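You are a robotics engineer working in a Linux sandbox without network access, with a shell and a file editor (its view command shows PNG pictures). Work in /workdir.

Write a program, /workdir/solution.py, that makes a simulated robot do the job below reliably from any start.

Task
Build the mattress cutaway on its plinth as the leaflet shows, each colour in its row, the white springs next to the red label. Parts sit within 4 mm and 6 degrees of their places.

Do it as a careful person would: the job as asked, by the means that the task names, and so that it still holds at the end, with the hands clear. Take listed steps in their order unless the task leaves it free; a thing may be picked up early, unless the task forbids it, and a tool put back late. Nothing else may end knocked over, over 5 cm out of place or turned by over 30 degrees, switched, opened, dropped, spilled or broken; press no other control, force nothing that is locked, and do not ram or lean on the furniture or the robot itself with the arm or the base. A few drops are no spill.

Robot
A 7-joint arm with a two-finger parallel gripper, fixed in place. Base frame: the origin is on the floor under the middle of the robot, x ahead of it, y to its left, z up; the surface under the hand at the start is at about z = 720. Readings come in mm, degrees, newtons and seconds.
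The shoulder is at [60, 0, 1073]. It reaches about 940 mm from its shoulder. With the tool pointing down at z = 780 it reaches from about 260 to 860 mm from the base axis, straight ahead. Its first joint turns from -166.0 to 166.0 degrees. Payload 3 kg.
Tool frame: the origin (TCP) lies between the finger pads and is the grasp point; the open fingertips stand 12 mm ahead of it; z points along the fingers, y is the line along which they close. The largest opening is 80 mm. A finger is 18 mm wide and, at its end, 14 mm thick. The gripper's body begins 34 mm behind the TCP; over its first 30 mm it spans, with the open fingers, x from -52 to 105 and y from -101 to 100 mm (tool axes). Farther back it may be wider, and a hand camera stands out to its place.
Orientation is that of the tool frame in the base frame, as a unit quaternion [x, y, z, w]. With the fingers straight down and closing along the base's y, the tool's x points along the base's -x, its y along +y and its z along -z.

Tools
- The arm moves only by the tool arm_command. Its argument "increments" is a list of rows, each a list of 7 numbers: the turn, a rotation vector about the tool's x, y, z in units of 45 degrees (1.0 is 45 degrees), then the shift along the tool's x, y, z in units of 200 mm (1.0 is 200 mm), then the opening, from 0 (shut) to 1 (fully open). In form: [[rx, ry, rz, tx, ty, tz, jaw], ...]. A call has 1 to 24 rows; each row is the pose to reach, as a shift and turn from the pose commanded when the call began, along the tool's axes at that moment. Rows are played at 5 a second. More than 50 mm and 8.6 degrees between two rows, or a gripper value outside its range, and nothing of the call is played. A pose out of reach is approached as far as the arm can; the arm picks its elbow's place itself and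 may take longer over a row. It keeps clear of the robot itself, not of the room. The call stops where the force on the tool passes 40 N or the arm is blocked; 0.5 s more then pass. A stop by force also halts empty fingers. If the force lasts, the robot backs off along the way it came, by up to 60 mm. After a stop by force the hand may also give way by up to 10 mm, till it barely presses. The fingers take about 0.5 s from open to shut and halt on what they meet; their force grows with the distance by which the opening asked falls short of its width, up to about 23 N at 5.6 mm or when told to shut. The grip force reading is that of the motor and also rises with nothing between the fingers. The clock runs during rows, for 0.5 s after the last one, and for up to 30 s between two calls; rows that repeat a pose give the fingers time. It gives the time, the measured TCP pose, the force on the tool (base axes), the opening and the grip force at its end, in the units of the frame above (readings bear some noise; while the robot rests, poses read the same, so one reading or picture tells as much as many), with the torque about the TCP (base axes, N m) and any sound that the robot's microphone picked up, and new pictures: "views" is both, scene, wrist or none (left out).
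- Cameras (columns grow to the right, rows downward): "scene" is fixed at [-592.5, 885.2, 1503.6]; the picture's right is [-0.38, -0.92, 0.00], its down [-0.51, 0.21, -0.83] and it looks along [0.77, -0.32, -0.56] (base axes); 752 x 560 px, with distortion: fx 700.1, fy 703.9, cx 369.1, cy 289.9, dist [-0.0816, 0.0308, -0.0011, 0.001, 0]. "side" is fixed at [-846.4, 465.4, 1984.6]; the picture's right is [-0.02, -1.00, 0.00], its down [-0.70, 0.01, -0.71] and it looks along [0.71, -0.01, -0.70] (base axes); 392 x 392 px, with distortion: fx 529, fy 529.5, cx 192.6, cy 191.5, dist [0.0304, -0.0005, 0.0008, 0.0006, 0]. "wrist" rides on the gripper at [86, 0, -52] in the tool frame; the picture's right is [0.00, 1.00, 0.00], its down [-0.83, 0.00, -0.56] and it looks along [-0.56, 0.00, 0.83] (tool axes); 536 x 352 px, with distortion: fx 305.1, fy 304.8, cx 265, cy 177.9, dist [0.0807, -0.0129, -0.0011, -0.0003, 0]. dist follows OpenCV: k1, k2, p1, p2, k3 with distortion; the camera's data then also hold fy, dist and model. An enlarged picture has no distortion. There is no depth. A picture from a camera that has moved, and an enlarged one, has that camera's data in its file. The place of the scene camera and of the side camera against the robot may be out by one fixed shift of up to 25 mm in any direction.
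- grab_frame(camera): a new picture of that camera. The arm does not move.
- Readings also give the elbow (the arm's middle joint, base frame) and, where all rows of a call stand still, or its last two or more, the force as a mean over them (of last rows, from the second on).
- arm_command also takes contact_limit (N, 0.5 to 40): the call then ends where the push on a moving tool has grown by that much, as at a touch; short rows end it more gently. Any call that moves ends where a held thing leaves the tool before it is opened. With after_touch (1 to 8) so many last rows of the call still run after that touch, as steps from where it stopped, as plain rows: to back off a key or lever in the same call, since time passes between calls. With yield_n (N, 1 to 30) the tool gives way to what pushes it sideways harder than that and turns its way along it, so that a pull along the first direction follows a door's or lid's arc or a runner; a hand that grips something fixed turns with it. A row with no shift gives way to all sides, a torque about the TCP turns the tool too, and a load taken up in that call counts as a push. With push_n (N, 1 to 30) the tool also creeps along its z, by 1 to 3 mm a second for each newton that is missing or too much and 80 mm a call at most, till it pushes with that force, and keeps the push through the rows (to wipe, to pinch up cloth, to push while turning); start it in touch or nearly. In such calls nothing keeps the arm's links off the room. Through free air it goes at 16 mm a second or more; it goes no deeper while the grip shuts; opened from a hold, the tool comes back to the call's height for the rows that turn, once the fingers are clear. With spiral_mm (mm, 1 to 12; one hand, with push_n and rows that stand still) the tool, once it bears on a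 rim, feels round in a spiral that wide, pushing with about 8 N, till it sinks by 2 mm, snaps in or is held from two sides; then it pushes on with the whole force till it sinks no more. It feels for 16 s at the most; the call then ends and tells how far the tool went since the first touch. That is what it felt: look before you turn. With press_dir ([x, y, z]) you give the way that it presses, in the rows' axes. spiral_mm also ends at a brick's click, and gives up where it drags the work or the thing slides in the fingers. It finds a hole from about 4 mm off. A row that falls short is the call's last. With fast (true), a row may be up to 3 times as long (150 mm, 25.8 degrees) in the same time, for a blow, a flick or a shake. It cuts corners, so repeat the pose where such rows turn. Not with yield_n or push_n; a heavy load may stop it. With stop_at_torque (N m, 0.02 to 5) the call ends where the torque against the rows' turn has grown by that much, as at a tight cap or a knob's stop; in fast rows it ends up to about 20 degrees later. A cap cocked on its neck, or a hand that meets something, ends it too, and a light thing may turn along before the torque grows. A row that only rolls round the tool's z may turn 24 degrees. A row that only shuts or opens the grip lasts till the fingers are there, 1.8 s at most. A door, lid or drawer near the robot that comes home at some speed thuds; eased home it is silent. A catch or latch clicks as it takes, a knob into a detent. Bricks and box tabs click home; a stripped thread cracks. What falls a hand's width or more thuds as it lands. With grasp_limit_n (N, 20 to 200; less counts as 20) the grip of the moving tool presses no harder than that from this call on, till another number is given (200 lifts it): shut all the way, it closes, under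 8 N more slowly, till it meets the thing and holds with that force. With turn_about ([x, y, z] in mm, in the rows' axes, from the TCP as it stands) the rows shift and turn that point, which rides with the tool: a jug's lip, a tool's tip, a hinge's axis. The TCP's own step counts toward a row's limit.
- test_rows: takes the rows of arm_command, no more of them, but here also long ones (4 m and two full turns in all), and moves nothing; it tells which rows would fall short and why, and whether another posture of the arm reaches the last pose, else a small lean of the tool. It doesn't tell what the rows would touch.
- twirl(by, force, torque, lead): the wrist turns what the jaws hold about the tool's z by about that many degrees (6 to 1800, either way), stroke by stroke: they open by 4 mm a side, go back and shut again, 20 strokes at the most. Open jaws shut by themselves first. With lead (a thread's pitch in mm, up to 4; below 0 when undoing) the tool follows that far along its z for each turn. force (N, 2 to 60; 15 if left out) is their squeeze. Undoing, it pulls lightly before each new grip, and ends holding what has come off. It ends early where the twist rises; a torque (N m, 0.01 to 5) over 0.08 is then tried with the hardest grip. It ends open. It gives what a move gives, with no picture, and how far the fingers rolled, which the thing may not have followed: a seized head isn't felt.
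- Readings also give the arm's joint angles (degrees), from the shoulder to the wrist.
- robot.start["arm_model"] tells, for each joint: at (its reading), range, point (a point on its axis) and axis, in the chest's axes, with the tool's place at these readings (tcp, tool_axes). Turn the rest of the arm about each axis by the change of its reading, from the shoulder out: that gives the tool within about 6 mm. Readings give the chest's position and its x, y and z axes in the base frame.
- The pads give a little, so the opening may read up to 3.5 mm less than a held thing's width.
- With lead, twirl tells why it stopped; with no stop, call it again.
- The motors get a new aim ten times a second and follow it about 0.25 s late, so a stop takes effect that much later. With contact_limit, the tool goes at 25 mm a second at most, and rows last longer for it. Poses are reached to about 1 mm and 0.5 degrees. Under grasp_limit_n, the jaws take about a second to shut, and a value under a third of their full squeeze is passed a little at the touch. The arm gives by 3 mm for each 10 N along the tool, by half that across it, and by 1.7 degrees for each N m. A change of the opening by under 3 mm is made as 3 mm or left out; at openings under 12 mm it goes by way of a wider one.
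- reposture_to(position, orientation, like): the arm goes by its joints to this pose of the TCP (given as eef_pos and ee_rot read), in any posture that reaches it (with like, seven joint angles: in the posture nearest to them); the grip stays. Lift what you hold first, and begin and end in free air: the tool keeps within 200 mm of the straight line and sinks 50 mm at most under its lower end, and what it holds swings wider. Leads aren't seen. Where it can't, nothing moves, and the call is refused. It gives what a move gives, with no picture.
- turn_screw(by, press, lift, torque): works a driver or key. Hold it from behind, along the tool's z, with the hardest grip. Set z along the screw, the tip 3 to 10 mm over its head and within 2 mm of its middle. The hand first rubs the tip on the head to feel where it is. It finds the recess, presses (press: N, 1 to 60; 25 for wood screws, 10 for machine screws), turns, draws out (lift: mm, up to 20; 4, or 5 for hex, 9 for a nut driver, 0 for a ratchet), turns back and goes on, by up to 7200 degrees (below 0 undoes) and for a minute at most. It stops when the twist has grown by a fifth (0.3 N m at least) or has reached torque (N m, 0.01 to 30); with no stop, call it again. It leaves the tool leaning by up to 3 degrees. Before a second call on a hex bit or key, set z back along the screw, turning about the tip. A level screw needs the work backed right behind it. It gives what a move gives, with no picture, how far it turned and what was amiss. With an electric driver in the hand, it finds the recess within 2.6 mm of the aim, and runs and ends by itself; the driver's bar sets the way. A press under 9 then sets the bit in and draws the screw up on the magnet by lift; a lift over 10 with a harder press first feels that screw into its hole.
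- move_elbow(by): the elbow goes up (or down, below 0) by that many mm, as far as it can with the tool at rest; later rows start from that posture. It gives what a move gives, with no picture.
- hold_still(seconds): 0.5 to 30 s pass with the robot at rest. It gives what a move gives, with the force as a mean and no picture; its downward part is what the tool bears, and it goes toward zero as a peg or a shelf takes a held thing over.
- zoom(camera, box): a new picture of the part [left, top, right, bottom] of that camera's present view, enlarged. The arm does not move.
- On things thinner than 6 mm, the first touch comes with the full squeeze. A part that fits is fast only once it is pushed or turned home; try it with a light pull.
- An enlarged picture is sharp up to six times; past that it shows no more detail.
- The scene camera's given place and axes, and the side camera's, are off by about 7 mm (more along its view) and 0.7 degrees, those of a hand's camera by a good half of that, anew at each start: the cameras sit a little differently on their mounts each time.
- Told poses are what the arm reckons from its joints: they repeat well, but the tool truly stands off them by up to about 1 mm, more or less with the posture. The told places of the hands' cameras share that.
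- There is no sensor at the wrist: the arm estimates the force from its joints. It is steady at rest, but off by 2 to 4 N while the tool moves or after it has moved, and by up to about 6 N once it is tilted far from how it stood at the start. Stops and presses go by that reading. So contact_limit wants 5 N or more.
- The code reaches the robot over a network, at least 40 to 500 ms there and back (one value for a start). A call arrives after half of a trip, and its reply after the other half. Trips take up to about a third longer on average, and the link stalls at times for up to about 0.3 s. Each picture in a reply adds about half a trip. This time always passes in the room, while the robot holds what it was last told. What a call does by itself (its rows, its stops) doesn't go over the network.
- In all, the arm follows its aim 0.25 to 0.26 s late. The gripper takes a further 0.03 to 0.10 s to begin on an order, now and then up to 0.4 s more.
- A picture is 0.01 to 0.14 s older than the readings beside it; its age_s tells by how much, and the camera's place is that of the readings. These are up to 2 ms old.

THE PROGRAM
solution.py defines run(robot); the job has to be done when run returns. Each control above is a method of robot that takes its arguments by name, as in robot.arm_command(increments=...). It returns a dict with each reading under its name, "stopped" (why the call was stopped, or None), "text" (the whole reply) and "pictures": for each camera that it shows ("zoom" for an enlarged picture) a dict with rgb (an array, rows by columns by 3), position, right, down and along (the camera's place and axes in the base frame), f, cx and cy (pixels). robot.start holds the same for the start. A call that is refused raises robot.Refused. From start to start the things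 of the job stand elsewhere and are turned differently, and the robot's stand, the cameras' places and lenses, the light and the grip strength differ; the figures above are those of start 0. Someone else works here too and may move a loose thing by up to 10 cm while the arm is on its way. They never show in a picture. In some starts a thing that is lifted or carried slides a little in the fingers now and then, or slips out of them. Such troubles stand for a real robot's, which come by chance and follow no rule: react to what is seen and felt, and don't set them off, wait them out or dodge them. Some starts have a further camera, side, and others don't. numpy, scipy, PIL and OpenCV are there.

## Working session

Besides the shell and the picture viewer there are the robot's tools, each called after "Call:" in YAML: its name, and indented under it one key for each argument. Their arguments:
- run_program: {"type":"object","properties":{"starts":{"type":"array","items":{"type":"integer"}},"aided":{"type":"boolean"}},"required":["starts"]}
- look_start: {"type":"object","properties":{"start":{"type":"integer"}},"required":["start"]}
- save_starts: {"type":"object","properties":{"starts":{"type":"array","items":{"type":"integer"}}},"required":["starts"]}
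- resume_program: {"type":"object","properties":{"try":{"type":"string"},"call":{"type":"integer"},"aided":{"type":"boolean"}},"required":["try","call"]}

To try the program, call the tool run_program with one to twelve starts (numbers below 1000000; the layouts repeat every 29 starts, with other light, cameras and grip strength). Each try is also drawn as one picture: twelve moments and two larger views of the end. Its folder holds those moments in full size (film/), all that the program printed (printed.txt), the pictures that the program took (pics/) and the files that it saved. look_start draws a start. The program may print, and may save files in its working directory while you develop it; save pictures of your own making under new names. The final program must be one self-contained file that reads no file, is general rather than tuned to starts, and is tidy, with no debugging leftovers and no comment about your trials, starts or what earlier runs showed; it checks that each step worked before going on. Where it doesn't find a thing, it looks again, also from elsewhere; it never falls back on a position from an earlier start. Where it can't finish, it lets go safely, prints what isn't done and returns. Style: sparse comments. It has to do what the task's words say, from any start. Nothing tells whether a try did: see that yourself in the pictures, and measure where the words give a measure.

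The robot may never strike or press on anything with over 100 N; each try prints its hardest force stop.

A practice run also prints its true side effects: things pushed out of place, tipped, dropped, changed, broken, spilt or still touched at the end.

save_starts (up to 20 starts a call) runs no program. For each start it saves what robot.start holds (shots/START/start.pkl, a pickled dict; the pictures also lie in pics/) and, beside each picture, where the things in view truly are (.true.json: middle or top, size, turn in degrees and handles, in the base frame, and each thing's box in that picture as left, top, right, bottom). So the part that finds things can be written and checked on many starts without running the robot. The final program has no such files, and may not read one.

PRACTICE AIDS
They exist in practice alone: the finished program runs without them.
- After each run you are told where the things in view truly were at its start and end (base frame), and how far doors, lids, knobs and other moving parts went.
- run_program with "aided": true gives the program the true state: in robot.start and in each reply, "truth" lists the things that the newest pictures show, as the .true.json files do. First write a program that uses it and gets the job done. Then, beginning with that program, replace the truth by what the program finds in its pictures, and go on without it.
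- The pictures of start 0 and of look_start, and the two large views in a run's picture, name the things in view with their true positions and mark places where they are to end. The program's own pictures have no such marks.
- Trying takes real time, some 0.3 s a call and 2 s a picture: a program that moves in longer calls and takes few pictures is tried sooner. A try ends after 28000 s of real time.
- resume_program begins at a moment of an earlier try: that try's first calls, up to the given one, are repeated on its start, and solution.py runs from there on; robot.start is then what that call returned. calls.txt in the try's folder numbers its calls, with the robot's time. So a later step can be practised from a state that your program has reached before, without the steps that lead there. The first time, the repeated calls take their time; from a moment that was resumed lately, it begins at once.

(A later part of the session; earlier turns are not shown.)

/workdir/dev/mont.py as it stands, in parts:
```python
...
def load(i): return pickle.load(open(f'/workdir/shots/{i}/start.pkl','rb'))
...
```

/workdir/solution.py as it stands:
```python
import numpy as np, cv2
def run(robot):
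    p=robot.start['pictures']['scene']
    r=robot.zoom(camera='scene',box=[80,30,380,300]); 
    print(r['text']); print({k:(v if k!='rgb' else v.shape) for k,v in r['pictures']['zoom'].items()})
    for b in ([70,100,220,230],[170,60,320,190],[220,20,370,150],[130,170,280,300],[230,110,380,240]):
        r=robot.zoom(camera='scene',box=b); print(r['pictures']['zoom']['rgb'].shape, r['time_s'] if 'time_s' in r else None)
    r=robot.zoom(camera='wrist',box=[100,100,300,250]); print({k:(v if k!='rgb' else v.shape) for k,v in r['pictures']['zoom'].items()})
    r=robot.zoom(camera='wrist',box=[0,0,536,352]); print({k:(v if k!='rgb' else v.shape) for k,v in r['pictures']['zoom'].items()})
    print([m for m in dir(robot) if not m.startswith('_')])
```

View /workdir/runs/003_start2/pics/001_zoom.png

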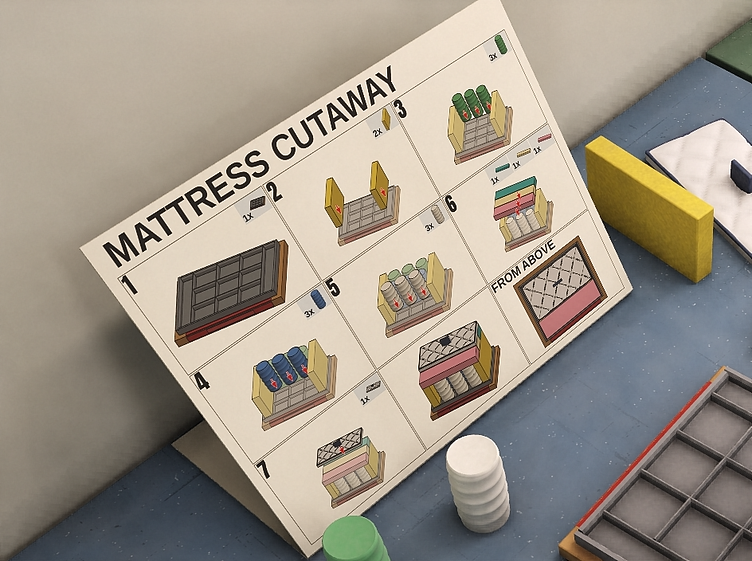

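View /workdir/runs/003_start2/pics/006_zoom.png

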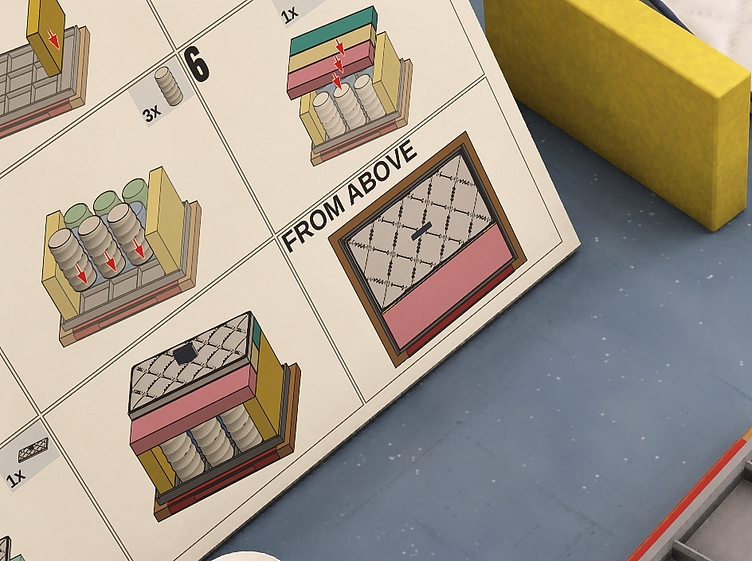

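View /workdir/runs/003_start2/pics/005_zoom.png

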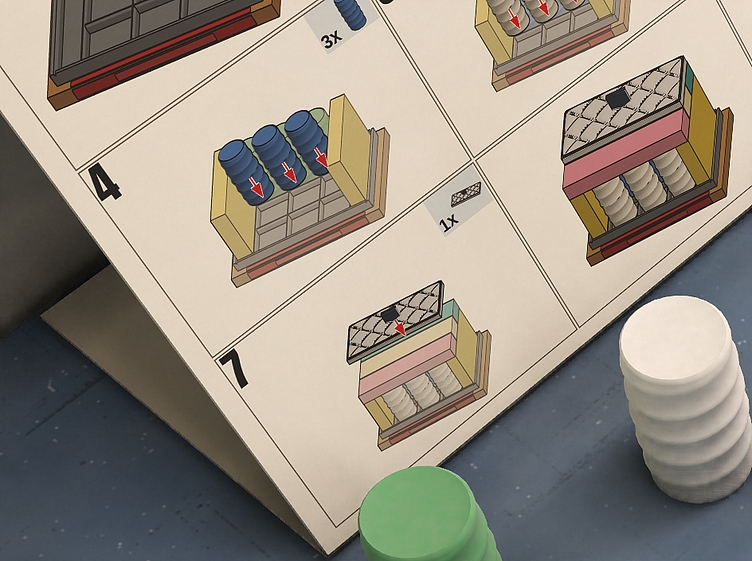

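View /workdir/runs/003_start2/film.png

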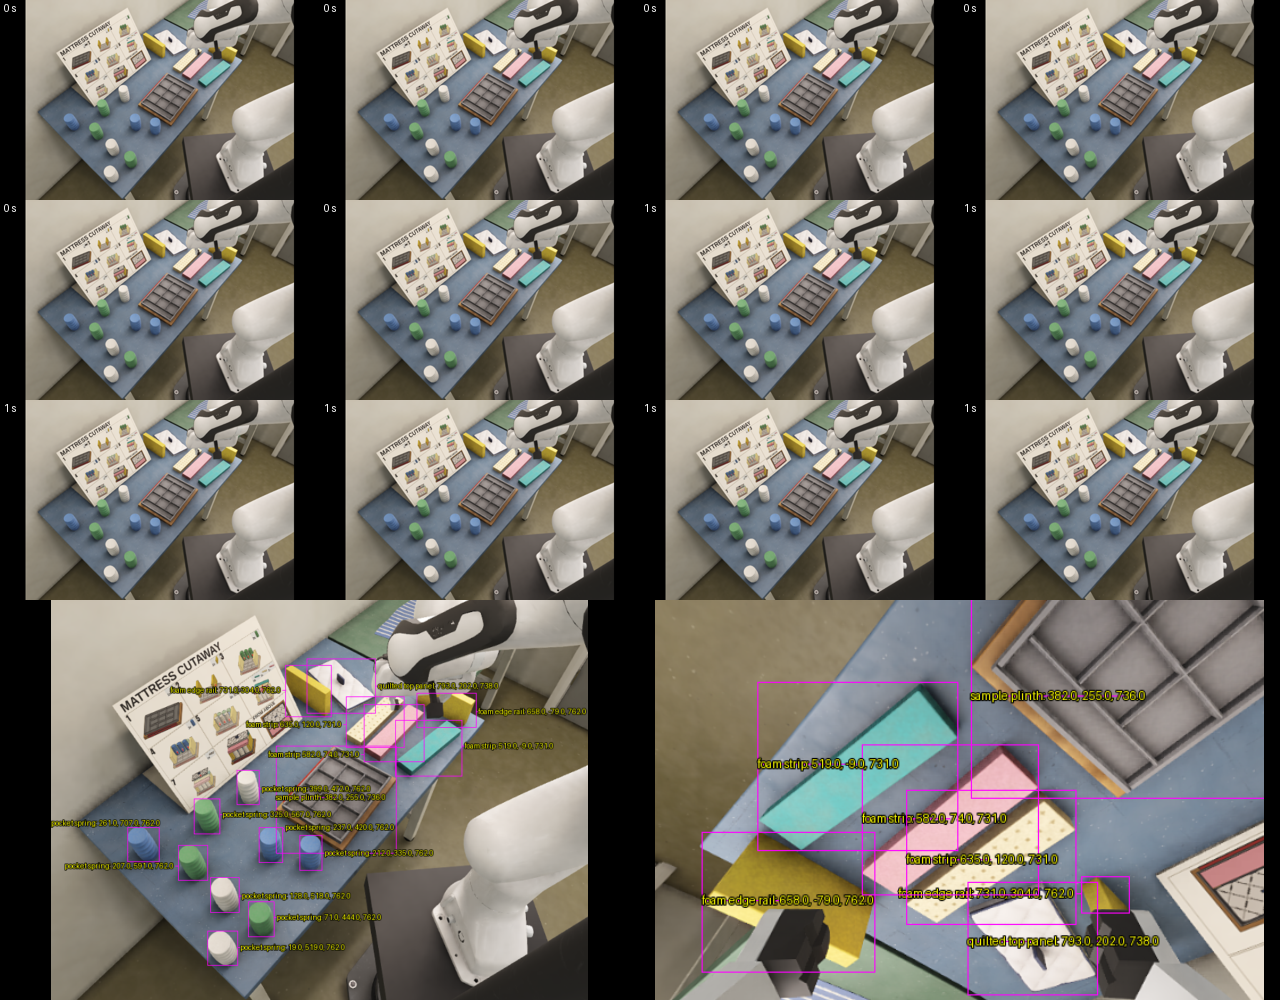

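```bash
cd /workdir; cat > dev/stats.py <<'E'
import json,numpy as np,glob
def truth(i):
    T={}
    for f in glob.glob(f'/workdir/shots/{i}/pics/*.true.json'):
        for t in json.load(open(f))['things']:
            T[(t['name'],tuple(t['centre']))]=t
    return list(T.values())
if __name__=='__main__':
  for i in range(32):
    T=truth(i); s=f'{i:2d} n={len(T)} '
    def d(t):
        c=np.array(t['centre'][:2])-[60,0]; az=np.degrees(np.arctan2(c[1],c[0])); return np.hypot(*c),az,(t['yaw']-az+90)%180-90
    for t in T:
        if 'plinth' in t['name']: s+='PL r%3d az%3d yaw%4d z%d|'%(d(t)[0],d(t)[1],t['yaw'],t['foot_top_z'][0])
    sp=[d(t) for t in T if 'spring' in t['name']]
    s+=' SP r%d-%d az%d-%d|'%(min(x[0] for x in sp),max(x[0] for x in sp),min(x[1] for x in sp),max(x[1] for x in sp))
    P=np.array([t['centre'][:2] for t in T if 'spring' in t['name']]); D=np.linalg.norm(P[:,None]-P,axis=2)+np.eye(len(P))*1e3
    s+=' dmin %d|'%D.min()
    for n in('rail','strip','panel'):
        s+=' '+n[0]
        for t in T:
            if n in t['name']: s+=' (%d,%d,%d)'%d(t)
    print(s)
  print({(t['name'],tuple(t['size'])) for i in range(32) for t in truth(i)})
E
python3 dev/stats.py
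```

```text
 0 n=16 PL r499 az 51 yaw -52 z720| SP r536-863 az58-93| dmin 85| r (612,6,-39) (779,14,-57) s (562,22,-62) (635,26,-70) (474,17,-65) p (831,29,-67)
 1 n=16 PL r577 az 50 yaw 140 z720| SP r439-813 az68-91| dmin 84| r (694,7,75) (888,15,-15) s (509,18,-49) (626,24,-68) (413,46,-87) p (797,28,-35)
 2 n=16 PL r410 az 38 yaw 140 z720| SP r367-735 az54-94| dmin 88| r (603,-7,-36) (736,24,-72) s (527,8,-53) (587,11,-55) (459,-1,-50) p (760,15,13)
 3 n=16 PL r492 az 37 yaw  29 z720| SP r555-802 az46-67| dmin 73| r (449,-28,59) (598,-22,-60) s (331,4,86) (445,2,-77) (251,-4,-85) p (636,-4,76)
 4 n=16 PL r529 az 51 yaw 131 z720| SP r392-784 az69-97| dmin 80| r (565,-2,68) (673,11,-54) s (477,19,-64) (734,9,34) (361,15,-57) p (655,25,-32)
 5 n=16 PL r523 az 34 yaw-156 z720| SP r380-707 az52-81| dmin 86| r (708,-6,-74) (859,6,-60) s (586,6,-72) (692,11,-52) (504,-1,-45) p (849,16,18)
 6 n=16 PL r459 az 53 yaw-138 z720| SP r502-845 az68-97| dmin 76| r (547,5,-64) (689,12,1) s (483,22,-67) (605,29,77) (402,16,-64) p (765,35,-89)
 7 n=16 PL r505 az 54 yaw -46 z720| SP r428-779 az72-97| dmin 87| r (544,3,-72) (774,15,-14) s (482,24,-69) (570,27,-60) (407,17,-56) p (686,30,-74)
 8 n=16 PL r521 az 46 yaw-135 z720| SP r458-744 az61-88| dmin 70| r (610,6,-30) (761,9,3) s (550,22,-70) (664,25,-86) (468,17,-57) p (840,30,-89)
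 9 n=16 PL r464 az 21 yaw 178 z720| SP r501-827 az37-63| dmin 77| r (433,-33,-63) (648,-16,86) s (389,-8,-81) (479,-8,87) (299,-11,-70) p (688,-3,11)
10 n=16 PL r512 az 49 yaw  52 z720| SP r477-774 az64-97| dmin 92| r (539,2,-43) (754,12,-86) s (494,18,-62) (603,22,-55) (408,14,-62) p (781,28,0)
11 n=16 PL r564 az 47 yaw-133 z720| SP r467-798 az67-95| dmin 84| r (610,2,-56) (827,14,-45) s (534,21,-62) (650,21,-53) (447,18,-66) p (834,26,-5)
12 n=16 PL r537 az 50 yaw  41 z720| SP r428-779 az67-95| dmin 76| r (586,6,-45) (766,15,-55) s (505,20,-62) (576,22,-67) (419,16,-59) p (678,26,-71)
13 n=16 PL r482 az 41 yaw  33 z720| SP r398-740 az60-92| dmin 72| r (753,1,-41) (688,4,-56) s (512,6,-51) (588,15,-54) (465,0,-46) p (758,20,45)
14 n=16 PL r579 az 44 yaw 130 z720| SP r482-819 az61-91| dmin 86| r (658,4,-48) (813,9,74) s (568,14,-63) (663,21,-57) (480,12,-61) p (771,24,-71)
15 n=16 PL r529 az 50 yaw -52 z720| SP r506-763 az65-93| dmin 85| r (616,5,-58) (832,13,42) s (542,22,-66) (653,23,-78) (475,16,-59) p (781,28,-77)
16 n=16 PL r546 az 49 yaw -47 z720| SP r495-872 az62-90| dmin 81| r (602,6,-51) (688,5,-70) s (560,21,-61) (693,25,-60) (468,17,-68) p (841,30,86)
17 n=16 PL r580 az 41 yaw 170 z720| SP r375-800 az54-83| dmin 77| r (716,-2,59) (873,11,-27) s (595,11,-56) (677,15,-63) (537,7,-53) p (782,21,-65)
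18 n=16 PL r610 az 62 yaw -71 z720| SP r588-858 az76-97| dmin 75| r (649,14,0) (838,23,-39) s (516,33,-74) (608,34,-75) (435,27,-64) p (791,34,-5)
19 n=16 PL r540 az 12 yaw  -4 z720| SP r500-780 az22-53| dmin 79| r (585,-35,-43) (767,-28,69) s (519,-18,-79) (596,-11,-78) (446,-23,-64) p (769,-12,51)
20 n=16 PL r565 az 39 yaw -45 z720| SP r470-727 az57-85| dmin 75| r (671,-1,-56) (854,6,43) s (591,12,-55) (665,16,-61) (410,30,-68) p (759,20,-69)
21 n=16 PL r516 az 52 yaw -81 z720| SP r480-804 az69-94| dmin 81| r (579,-1,-56) (760,19,-83) s (501,19,-64) (600,19,-73) (446,11,-51) p (777,30,11)
22 n=16 PL r586 az 44 yaw -49 z720| SP r483-733 az63-87| dmin 74| r (635,2,-36) (801,8,-31) s (579,16,-63) (646,21,-61) (464,19,-61) p (850,25,-8)
23 n=16 PL r509 az 47 yaw -37 z720| SP r403-764 az65-94| dmin 80| r (621,1,-53) (820,8,-63) s (515,15,-64) (593,18,-64) (455,8,-53) p (761,19,79)
24 n=16 PL r634 az 45 yaw -49 z720| SP r471-808 az49-82| dmin 86| r (764,6,73) (882,14,16) s (612,21,-65) (686,23,-64) (483,27,-71) p (855,26,20)
25 n=16 PL r521 az 41 yaw-125 z720| SP r436-770 az57-86| dmin 77| r (663,-2,-36) (890,9,10) s (600,12,-53) (664,16,-61) (497,10,-66) p (761,20,-65)
26 n=16 PL r570 az 43 yaw -23 z720| SP r554-786 az52-83| dmin 76| r (724,6,-50) (889,12,-52) s (637,15,-60) (700,19,-68) (556,12,-63) p (808,21,-66)
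27 n=16 PL r497 az 40 yaw  46 z720| SP r390-783 az58-94| dmin 76| r (610,-4,-75) (844,10,85) s (519,14,-68) (641,17,-67) (446,7,-51) p (807,25,3)
28 n=16 PL r519 az 44 yaw -42 z720| SP r470-714 az61-95| dmin 74| r (632,2,-59) (793,14,-24) s (518,13,-56) (592,18,-63) (405,16,-64) p (761,25,25)
29 n=16 PL r499 az 51 yaw -52 z720| SP r536-863 az58-93| dmin 85| r (612,6,-39) (779,14,-57) s (562,22,-62) (635,26,-70) (474,17,-65) p (831,29,-67)
30 n=16 PL r577 az 50 yaw 140 z720| SP r439-813 az68-91| dmin 84| r (694,7,75) (888,15,-15) s (509,18,-49) (626,24,-68) (413,46,-87) p (797,28,-35)
31 n=16 PL r410 az 38 yaw 140 z720| SP r367-734 az54-94| dmin 88| r (603,-7,-36) (736,24,-72) s (527,8,-53) (587,11,-55) (459,-1,-50) p (760,15,13)
{('pocket spring', (47.0, 47.0, 85.0)), ('foam edge rail', (24.0, 156.0, 85.0)), ('quilted top panel', (214.0, 106.0, 37.0)), ('sample plinth', (250.0, 192.0, 32.0)), ('foam strip', (214.0, 52.0, 22.0))}
```

View /workdir/dev/m12.jpg

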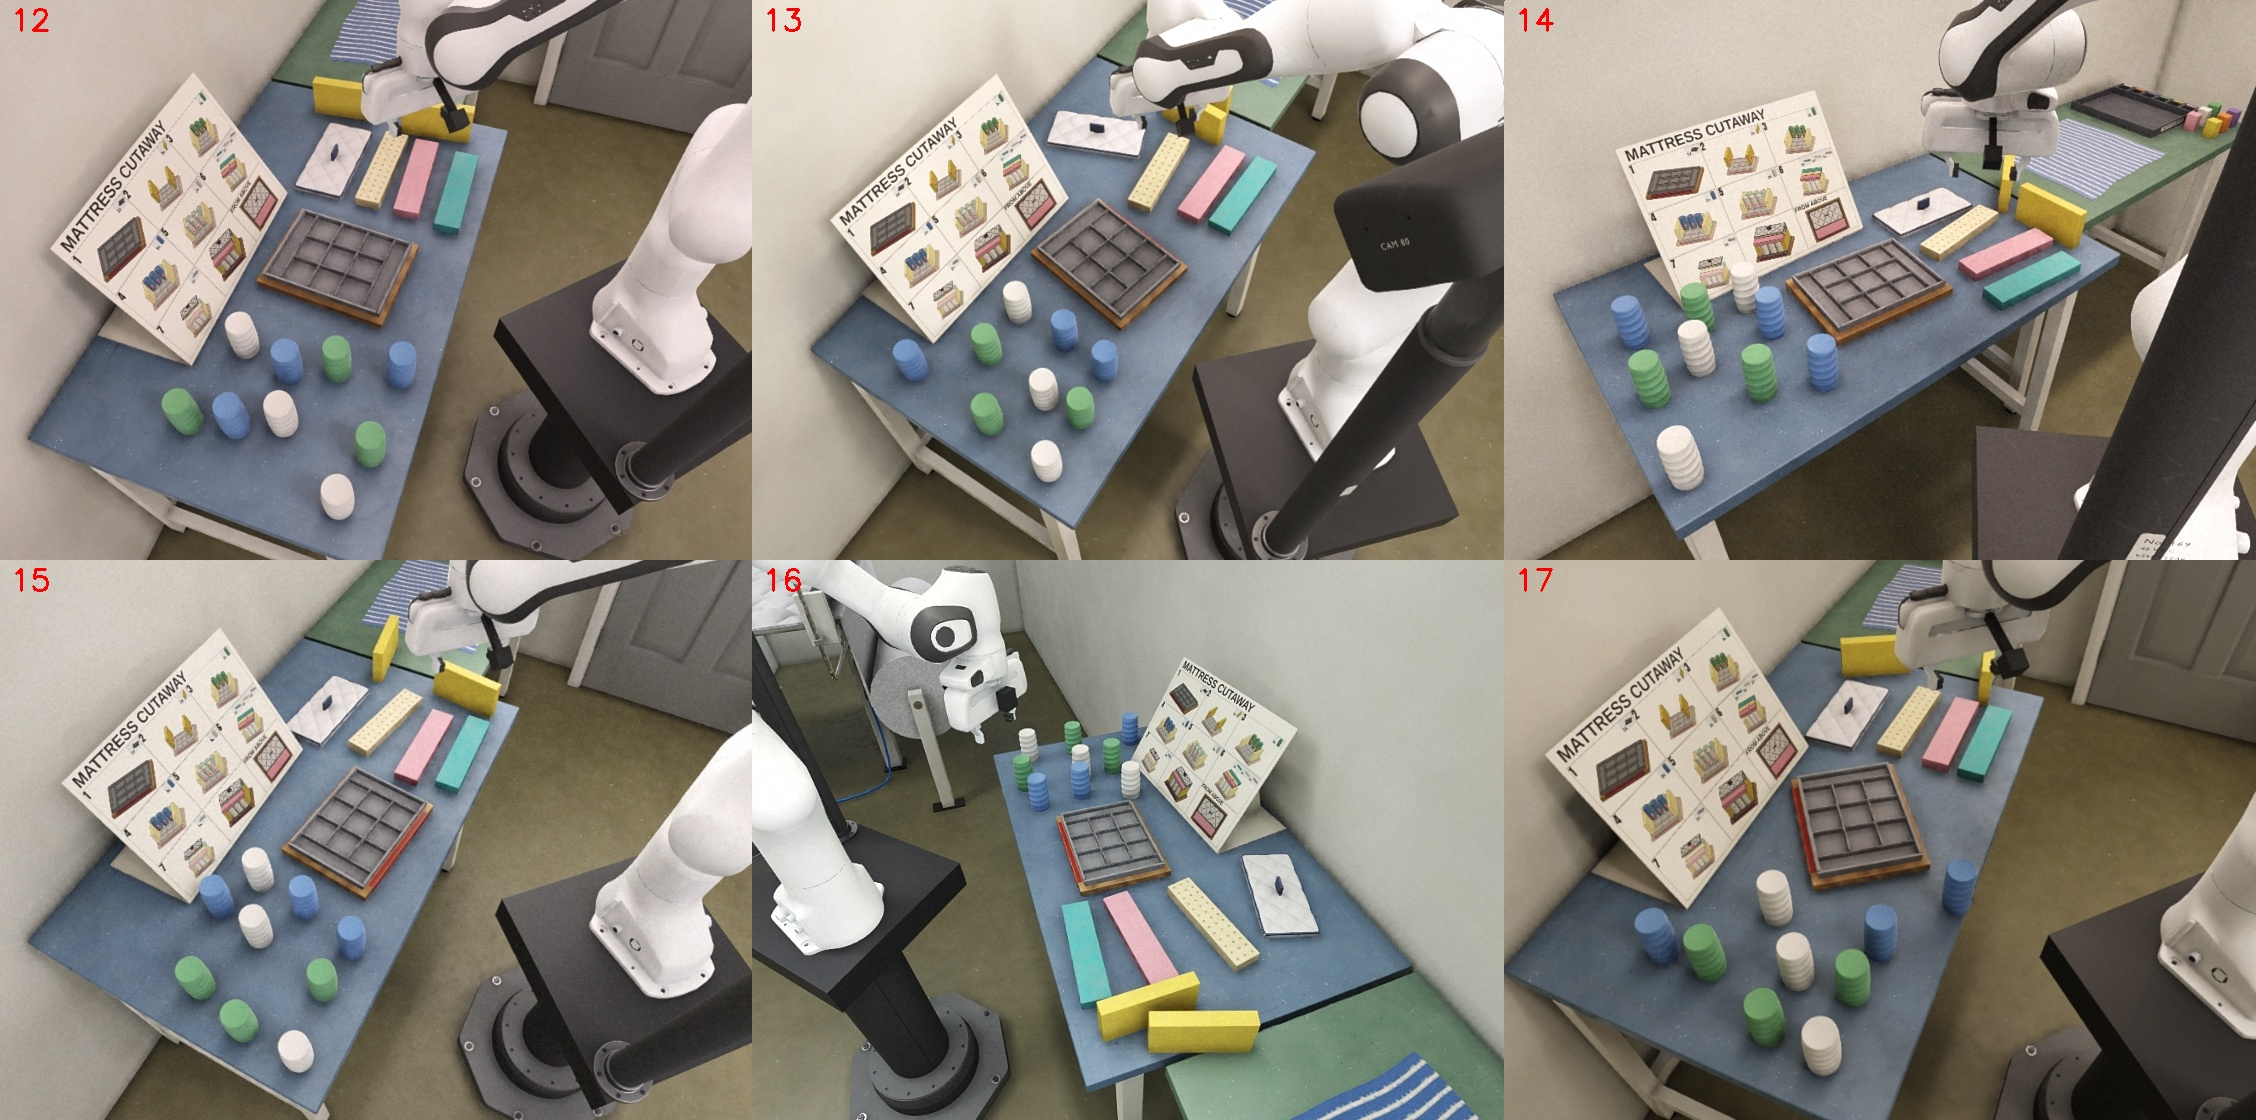

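```bash
cd /workdir; cat > dev/lib0.py <<'E'
import numpy as np, cv2, pickle
from scipy.spatial.transform import Rotation as Rot
UP=np.array([0,0,1.])
def unit(a): return np.array([np.cos(a),np.sin(a),0.])
def frame(yaw,lean=0.,toward=None):
    """tool x along yaw, fingers down, leaning toward azimuth"""
    x=unit(yaw); z=-UP; R=np.c_[x,np.cross(z,x),z]
    if lean: R=Rot.from_rotvec(np.cross(unit(toward),UP)*lean).as_matrix()@R
    return R
class Arm:
    def __init__(s,robot):
        s.r=robot; s.take(robot.start); s.p,s.R=s.pos.copy(),s.rot.copy(); s.jaw=80.; s.log=[]
    def take(s,r):
        s.last=r; s.pos=np.array(r['eef_pos'],float); s.rot=Rot.from_quat(r['ee_rot']).as_matrix(); s.q=np.array(r['joint angles']); s.width=r['width']
    def row(s,p,R,jaw):
        return [*(Rot.from_matrix(s.R.T@R).as_rotvec()/(np.pi/4)),*(s.R.T@(p-s.p)/200),jaw/80]
    def play(s,poses,**kw):
        for i in range(0,len(poses),24):
            ch=poses[i:i+24]; k=dict(kw)
            if i+24<len(poses): k.pop('views',None)
            r=s.r.arm_command(increments=[[float(v) for v in s.row(*x)] for x in ch],**k); s.take(r)
            s.p,s.R,s.jaw=ch[-1]
            if r['stopped']:
                print('STOP',r['stopped']); s.p,s.R=s.pos.copy(),s.rot.copy(); break
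        return r
    def path(s,p,R,jaw,step=45,p0=None,R0=None):
        p0=s.p if p0 is None else p0; R0=s.R if R0 is None else R0
        rv=Rot.from_matrix(R0.T@R).as_rotvec(); n=int(max(1,np.ceil(np.linalg.norm(p-p0)/step),np.ceil(np.degrees(np.linalg.norm(rv))/8)))
        return [(p0+(p-p0)*k/n,R0@Rot.from_rotvec(rv*k/n).as_matrix(),jaw) for k in range(1,n+1)]
    def move(s,p,R=None,jaw=None,step=45,hold=1,**kw):
        p=np.array(p,float); R=s.R if R is None else R; jaw=s.jaw if jaw is None else jaw
        P=s.path(p,R,jaw,step); r=s.play(P+[P[-1]]*hold,**kw)
        print('t%.1f'%r['time_s'],'err',np.round(s.pos-p,1),'rot %.2f'%np.degrees(Rot.from_matrix(s.rot.T@R).magnitude()),'q',s.q,'F',r['ft_force'],'w',r['width'],r['finger_force'])
        return r
    def shot(s,name,pic):
        d=dict(pic); d['tool']=(s.pos.copy(),s.rot.copy()); d['width']=s.width; d['name']=name; s.log.append(d)
    def save(s):
        pickle.dump(s.log,open('log.pkl','wb'))
CAM=np.array([86,0,-52.])
def camdown(yaw):
    return frame(yaw,np.radians(34.2),yaw)
E
cat > dev/e1.py <<'E'
def run(robot):
    a=Arm(robot); T=robot.start['truth']; print(type(T)); 
    T=T['things'] if isinstance(T,dict) else T
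    pl=[t for t in T if 'plinth' in t['name']][0]; c=np.array(pl['centre']); yaw=np.radians(pl['yaw'])
    az=np.arctan2(c[1],c[0]-60)
    a.move([c[0],c[1],1050],frame(az+np.pi))
    print(a.last['text'])
    for k,(dy,h,back) in enumerate([(0,900,100),(45,900,100),(90,900,100),(135,900,100),(-60,900,100),(-100,860,60)]):
        y=az+np.pi+np.radians(dy)
        r=a.move(np.r_[c[:2],h]+unit(y)*(back-50),frame(y),views='wrist'); a.shot('v%d'%k,r['pictures']['wrist'])
        z=robot.zoom(camera='wrist',box=[120,60,420,257]); a.shot('z%d'%k,z['pictures']['zoom'])
    a.move(np.r_[c[:2],950],frame(az+np.pi)); a.move(np.r_[c[:2],950],frame(az+np.pi*1.5))
    R=camdown(az+2*np.pi-0.01); a.move(np.r_[c[:2],1000]-R@CAM,R)
    r=a.move(np.r_[c[:2],1000]-R@CAM,R,views='both'); a.shot('top',r['pictures']['wrist'])
    for b in ([100,40,300,171],[240,40,440,171],[100,160,300,291],[240,160,440,291]):
        z=robot.zoom(camera='wrist',box=b); a.shot('topz',z['pictures']['zoom'])
    r=a.move(np.r_[c[:2],1250]-R@CAM,R,views='both'); a.shot('high',r['pictures']['wrist'])
    a.save()
E
cat dev/lib0.py dev/e1.py > solution.py
```

```text
(no output)
```

Call:
run_program:
  starts: [0]
  aided: true

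```text
start 0: the program ran to its end; ended at 24 s after 22 calls; force stops 0; side effects: none; picture: runs/004_start0/film.png
truly, at the start (base frame, mm): sample plinth middle [372.0, 390.0, 736.0], turned -52.0 degrees; pocket spring middle [184.0, 614.0, 762.0], turned -48.0 degrees; pocket spring middle [20.0, 621.0, 762.0], turned 41.0 degrees; pocket spring middle [429.0, 597.0, 762.0], turned -147.0 degrees; pocket spring middle [191.0, 520.0, 762.0], turned 44.0 degrees; pocket spring middle [318.0, 824.0, 762.0], turned -76.0 degrees; pocket spring middle [327.0, 608.0, 762.0], turned 83.0 degrees; pocket spring middle [337.0, 712.0, 762.0], turned -26.0 degrees; pocket spring middle [107.0, 578.0, 762.0], turned 52.0 degrees; pocket spring middle [125.0, 695.0, 762.0], turned -89.0 degrees; foam edge rail middle [668.0, 70.0, 762.0], turned -33.0 degrees; foam edge rail middle [815.0, 193.0, 762.0], turned -43.0 degrees; foam strip middle [581.0, 211.0, 731.0], turned -40.0 degrees; foam strip middle [630.0, 282.0, 731.0], turned -44.0 degrees; foam strip middle [512.0, 144.0, 731.0], turned -48.0 degrees; quilted top panel middle [786.0, 406.0, 738.0], turned -38.0 degrees
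truly, at the end (base frame, mm): sample plinth middle [372.0, 390.0, 736.0], turned -52.0 degrees; pocket spring middle [184.0, 614.0, 762.0], turned -48.0 degrees; pocket spring middle [20.0, 621.0, 762.0], turned 41.0 degrees; pocket spring middle [429.0, 597.0, 762.0], turned -147.0 degrees; pocket spring middle [191.0, 520.0, 762.0], turned 44.0 degrees; pocket spring middle [318.0, 824.0, 762.0], turned -76.0 degrees; pocket spring middle [327.0, 608.0, 762.0], turned 83.0 degrees; pocket spring middle [337.0, 712.0, 762.0], turned -26.0 degrees; pocket spring middle [107.0, 578.0, 762.0], turned 52.0 degrees; pocket spring middle [125.0, 695.0, 762.0], turned -89.0 degrees; foam edge rail middle [668.0, 70.0, 762.0], turned -33.0 degrees; foam edge rail middle [815.0, 193.0, 762.0], turned -43.0 degrees; foam strip middle [581.0, 211.0, 731.0], turned -40.0 degrees; foam strip middle [630.0, 282.0, 731.0], turned -44.0 degrees; foam strip middle [512.0, 144.0, 731.0], turned -48.0 degrees; quilted top panel middle [786.0, 406.0, 738.0], turned -38.0 degrees
<class 'list'>
t2.6 err [-0.6  0.2  0.2] rot 0.13 q [ 28.   -7.4  22.8 129.7   3.4  57.3  -2.5] F [-0.2, 0.3, 0.6] w 80.0 0.0
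time_s: 2.6
eef_pos: [371.4, 390.2, 1050.2]
ee_rot: [-0.433, 0.902, 0.0, -0.001]
ft_force: [-0.2, 0.3, 0.6]
moment: [-0.18, -0.05, -0.01]
width: 80.0
finger_force: 0.0
joint angles: [28.0, -7.4, 22.8, 129.7, 3.4, 57.3, -2.5]
elbow: [76.0, 44.9, 1396.1]
joints allow a turn about the tool's z of: [120.0, -200.0]
chest position: [-0.0, -0.0, 1073.0]
chest axes: [[1.0, 0.0001, 0.0], [-0.0001, 1.0, 0.0], [0.0, 0.0, 1.0]]
t4.4 err [-0.4 -0.2 -0.2] rot 0.31 q [ 27.7   0.9  23.5 147.   -0.6  32.3   0.6] F [-1.0, -0.1, 0.7] w 80.0 0.0
t6.4 err [-0.1 -0.3  0. ] rot 0.27 q [ 24.2   3.2  22.5 144.   -1.8  33.  -48.3] F [-1.1, 0.6, -0.6] w 80.0 0.0
t8.5 err [-0.4  0.3  0.1] rot 0.12 q [ 20.9   8.9  24.4 136.8  -6.3  35.4 -91.1] F [-1.8, -1.5, 0.7] w 80.0 0.0
t10.6 err [ 0.  -0.  -0.1] rot 0.32 q [  17.9   14.7   29.5  129.8  -12.    38.  -130.5] F [-0.4, -1.1, -0.3] w 80.0 0.0
t15.0 err [22.   0.1  0.5] rot 38.73 q [ -28.    98.8   97.2  132.6  -92.   101.  -208.8] F [-0.5, 0.7, -0.5] w 80.0 0.1
t16.9 err [ 12.5 -27.2   0.8] rot 38.59 q [ -33.6   80.2   86.6  133.   -85.4   81.  -174. ] F [-0.4, 0.4, -0.5] w 80.0 0.2
t18.6 err [  5.4 -23.1 -58.2] rot 103.29 q [ -33.9   98.6   95.9  133.2  -92.3  100.1 -209.3] F [-0.6, -1.2, 0.3] w 80.0 0.0
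t19.4 err [  5.  -22.7 -57.9] rot 166.45 q [ -33.7   98.6   96.   133.2  -92.3  100.4 -209. ] F [-1.6, -0.9, 0.0] w 80.0 0.0
t20.1 err [ 30.3  10.2 -16.4] rot 83.18 q [ -33.6   98.6   96.   133.3  -92.3  100.4 -208.8] F [-1.3, -1.4, 0.2] w 80.0 0.1
t21.1 err [ 30.3  10.2 -16.4] rot 83.28 q [ -33.6   98.6   96.   133.2  -92.3  100.4 -208.8] F [-1.4, -1.4, 0.1] w 80.0 0.0
t23.5 err [-56.1 121.7 -60.2] rot 83.28 q [  -9.5   75.2  112.2  112.9  -67.2  103.8 -198.7] F [-0.6, -0.5, 0.9] w 80.0 0.0
```

```bash
cd /workdir; ls runs/004_start0 runs/004_start0/pics; python3 -c "
import pickle,cv2,numpy as np
L=pickle.load(open('runs/004_start0/log.pkl','rb'))
ims=[cv2.resize(d['rgb'][...,::-1],(804,528),interpolation=cv2.INTER_CUBIC) for d in L if d['name'] in('v0','z0','v2','z2')]
cv2.imwrite('dev/a.png',np.vstack([np.hstack(ims[:2]),np.hstack(ims[2:])]))
for d in L[:8]:
    p,R=d['tool']; print(d['name'],np.round(R.T@(d['position']-p),2),np.round(R.T@d['along'],4),np.round(R.T@d['right'],4),d['f'],d['cx'],d['cy'],d['age_s'])
"
```

```text
runs/004_start0:
calls.txt
film
film.png
log.pkl
pics
printed.txt
solution.py

runs/004_start0/pics:
000_scene.json
000_scene.png
000_side.json
000_side.png
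000_wrist.json
000_wrist.png
002_wrist.json
002_wrist.png
003_zoom.json
003_zoom.png
004_wrist.json
004_wrist.png
006_zoom.json
006_zoom.png
007_wrist.json
007_wrist.png
008_zoom.json
008_zoom.png
009_wrist.json
009_wrist.png
010_zoom.json
010_zoom.png
011_wrist.json
011_wrist.png
013_zoom.json
013_zoom.png
014_wrist.json
014_wrist.png
015_zoom.json
015_zoom.png
020_scene.json
020_scene.png
020_wrist.json
020_wrist.png
021_zoom.json
021_zoom.png
022_zoom.json
022_zoom.png
023_zoom.json
023_zoom.png
024_zoom.json
024_zoom.png
025_scene.json
025_scene.png
025_wrist.json
025_wrist.png
v0 [ 86.34   0.51 -52.32] [-0.5611 -0.0019  0.8279] [-4.0000e-04  1.0001e+00  2.1000e-03] 305.1 265.0 177.9 0.018
z0 [ 86.34   0.51 -52.32] [-0.561  -0.0018  0.828 ] [-3.0000e-04  1.0001e+00  2.1000e-03] 548.3 259.2 209.3 0.042
v1 [ 86.38   0.31 -52.36] [-5.616e-01  1.000e-04  8.275e-01] [-7.e-04  1.e+00 -5.e-04] 305.1 265.0 177.9 0.026
z1 [ 86.38   0.31 -52.36] [-5.616e-01 -3.000e-04  8.275e-01] [-1.2e-03  1.0e+00 -3.0e-04] 548.3 259.2 209.3 0.016
v2 [ 86.23   0.45 -52.04] [-0.5629 -0.      0.8265] [-0.0024  1.     -0.0016] 305.1 265.0 177.9 0.043
z2 [ 86.29   0.53 -52.04] [-5.629e-01 -3.000e-04  8.265e-01] [-0.0029  1.     -0.0015] 548.3 259.2 209.3 0.033
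v3 [ 86.01  -0.31 -52.15] [-0.5632 -0.0013  0.8263] [-2.2000e-03  1.0001e+00  1.0000e-04] 305.1 265.0 177.9 0.016
z3 [ 86.    -0.21 -52.15] [-0.5632 -0.0017  0.8263] [-2.8000e-03  1.0001e+00  2.0000e-04] 548.3 259.2 209.3 0.04
```

View /workdir/dev/a.png

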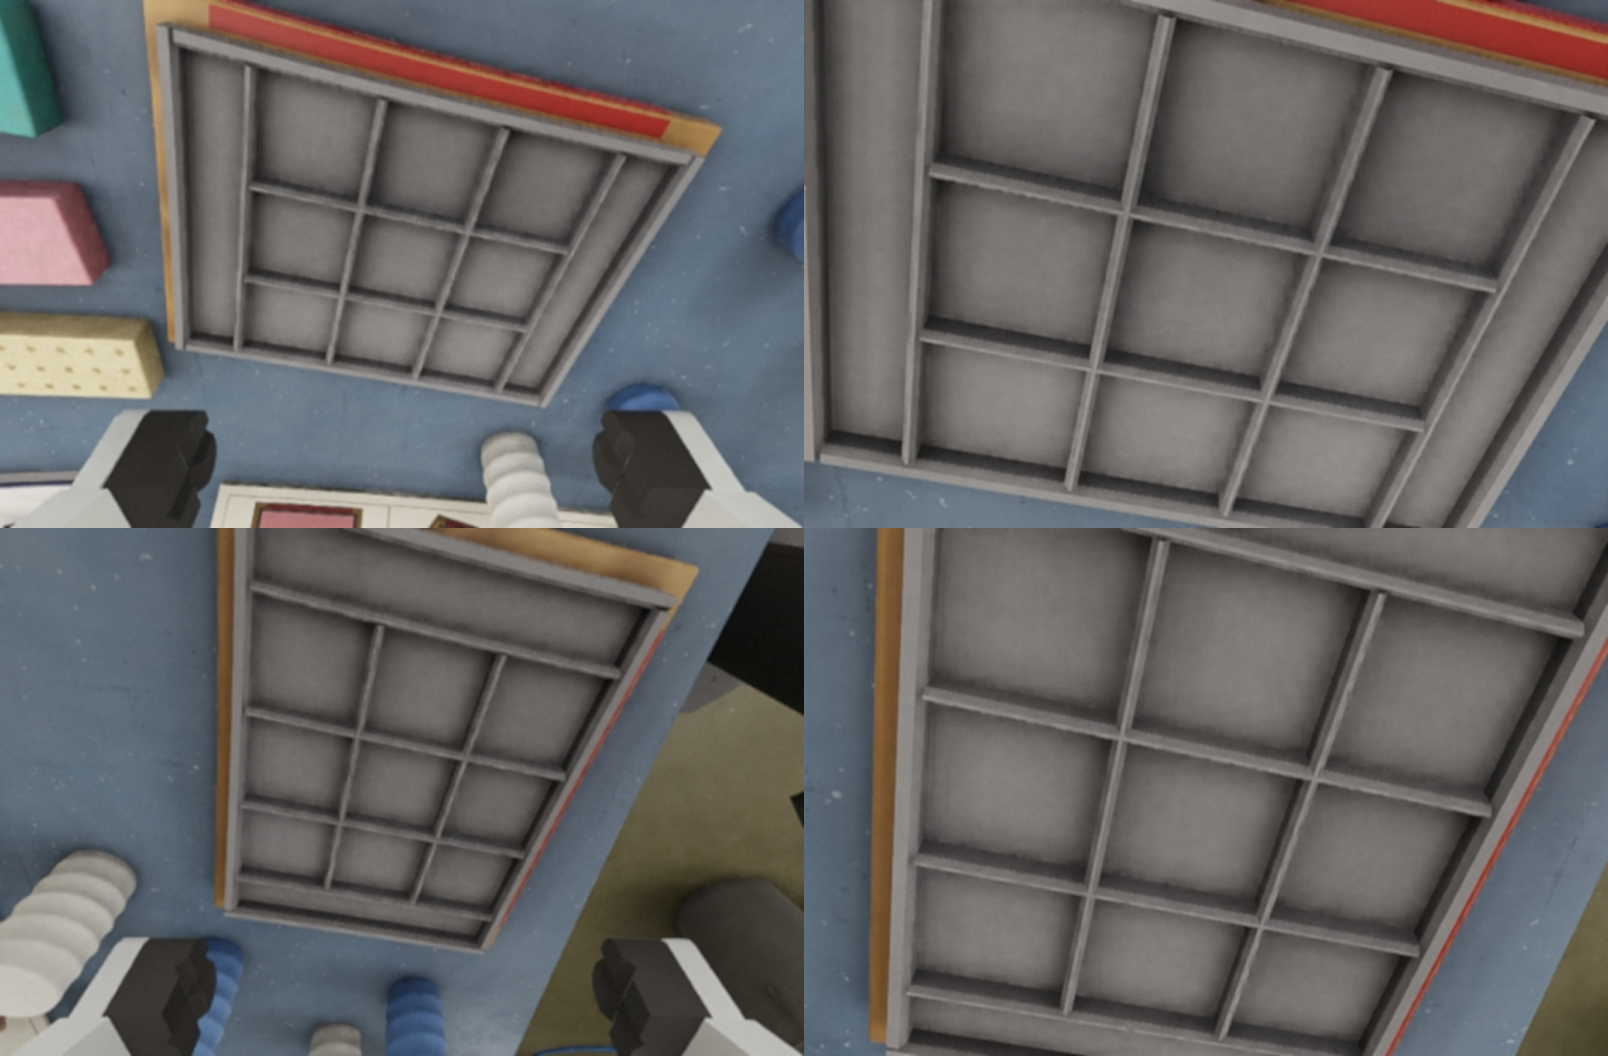

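```bash
cd /workdir; cat > dev/lib0.py <<'E'
import numpy as np, cv2, pickle
from scipy.spatial.transform import Rotation as Rot
UP=np.array([0,0,1.]); rad=np.radians; deg=np.degrees
def unit(a): return np.array([np.cos(a),np.sin(a),0.])
def frame(yaw,lean=(0,0,0)):
    x=unit(yaw); R=np.c_[x,np.cross(-UP,x),-UP]
    return Rot.from_rotvec(np.cross(lean,UP)).as_matrix()@R
def polar(p): return np.hypot(p[0]-60,p[1]),np.arctan2(p[1],p[0]-60)
def split(p,R):
    r,az=polar(p); z=R[:,2]; h=np.hypot(*z[:2]); lean=np.r_[z[:2],0]/max(h,1e-9)*np.arctan2(h,-z[2])
    x=Rot.from_rotvec(np.cross(lean,UP)).as_matrix().T@R[:,0]
    spin=(np.arctan2(x[1],x[0])-az-np.pi+rad(135))%(2*np.pi)-rad(135)
    return np.array([r,az,p[2],spin,lean@unit(az),lean@unit(az+np.pi/2)])
def join(v):
    r,az,z,spin,a,b=v
    return np.array([60,0,z])+r*unit(az),frame(az+np.pi+spin,a*unit(az)+b*unit(az+np.pi/2))
class Arm:
    def __init__(s,robot):
        s.r=robot; s.take(robot.start); s.p,s.R=s.pos.copy(),s.rot.copy(); s.jaw=80.; s.log=[]
    def take(s,r):
        s.last=r; s.pos=np.array(r['eef_pos'],float); s.rot=Rot.from_quat(r['ee_rot']).as_matrix(); s.q=np.array(r['joint angles']); s.width=r['width']
    def row(s,p,R,jaw):
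        return [*(Rot.from_matrix(s.R.T@R).as_rotvec()/(np.pi/4)),*(s.R.T@(p-s.p)/200),jaw/80]
    def play(s,poses,**kw):
        for i in range(0,len(poses),24):
            ch=poses[i:i+24]; k=dict(kw)
            if i+24<len(poses): k.pop('views',None)
            r=s.r.arm_command(increments=[[float(v) for v in s.row(*x)] for x in ch],**k); s.take(r)
            s.p,s.R,s.jaw=ch[-1]
            if r['stopped']:
                print('STOP',r['stopped']); s.p,s.R=s.pos.copy(),s.rot.copy(); break
        return r
    def path(s,p,R,jaw,step=45):
        a,b=split(s.p,s.R),split(p,R); straight=np.linalg.norm(p[:2]-s.p[:2])<120
        for n in range(1,400):
            P=[join(a+(b-a)*k/n) for k in range(n+1)]
            if straight: P=[(s.p+(p-s.p)*k/n,x[1]) for k,x in enumerate(P)]
            if all(np.linalg.norm(u[0]-v[0])<=step and np.trace(u[1].T@v[1])>1+2*np.cos(rad(8.3)) for u,v in zip(P,P[1:])): break
        return [(*x,jaw) for x in P[1:]]
    def move(s,p,R=None,jaw=None,step=45,hold=1,say=True,**kw):
        p=np.array(p,float); R=s.R if R is None else R; jaw=s.jaw if jaw is None else jaw
        P=s.path(p,R,jaw,step); r=s.play(P+[P[-1]]*hold,**kw)
        if say: print('t%.1f'%r['time_s'],'z%.1f'%s.pos[2],'err',np.round(s.pos-p,1),'rot %.2f'%np.degrees(Rot.from_matrix(s.rot.T@R).magnitude()),'q',np.round(s.q).astype(int),'F',r['ft_force'],'w',r['width'],r['finger_force'])
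        return r
    def shot(s,name,pic,**kw):
        d=dict(pic); d['tool']=(s.pos.copy(),s.rot.copy()); d['width']=s.width; d['name']=name; d['truth']=s.last.get('truth'); d.update(kw); s.log.append(d)
    def save(s):
        pickle.dump(s.log,open('log.pkl','wb'))
CAM=np.array([86,0,-52.])
E
cat > dev/e2.py <<'E'
def run(robot):
    a=Arm(robot); T=robot.start['truth']
    pl=[t for t in T if 'plinth' in t['name']][0]; c=np.array(pl['centre']); az=polar(c)[1]
    v=split(a.p,a.R); v[2]=1150; a.move(*join(v),say=False)
    for d in(-35,0,35):
        r=a.move(*join([580,az+rad(d),1180,np.pi,rad(34),0]),views='wrist',say=False); a.shot('s',r['pictures']['wrist'])
    for sp in(180,90,0,-90):
        y=az+np.pi+rad(sp); R=frame(y,unit(y)*rad(12))
        r=a.move(np.r_[c[:2],930]+unit(y)*15,R,views='wrist',hold=2,say=False); a.shot('p',r['pictures']['wrist'])
    print(a.q,r['time_s'])
    a.save()
E
cat dev/lib0.py dev/e2.py > solution.py
```

```text
(no output)
```

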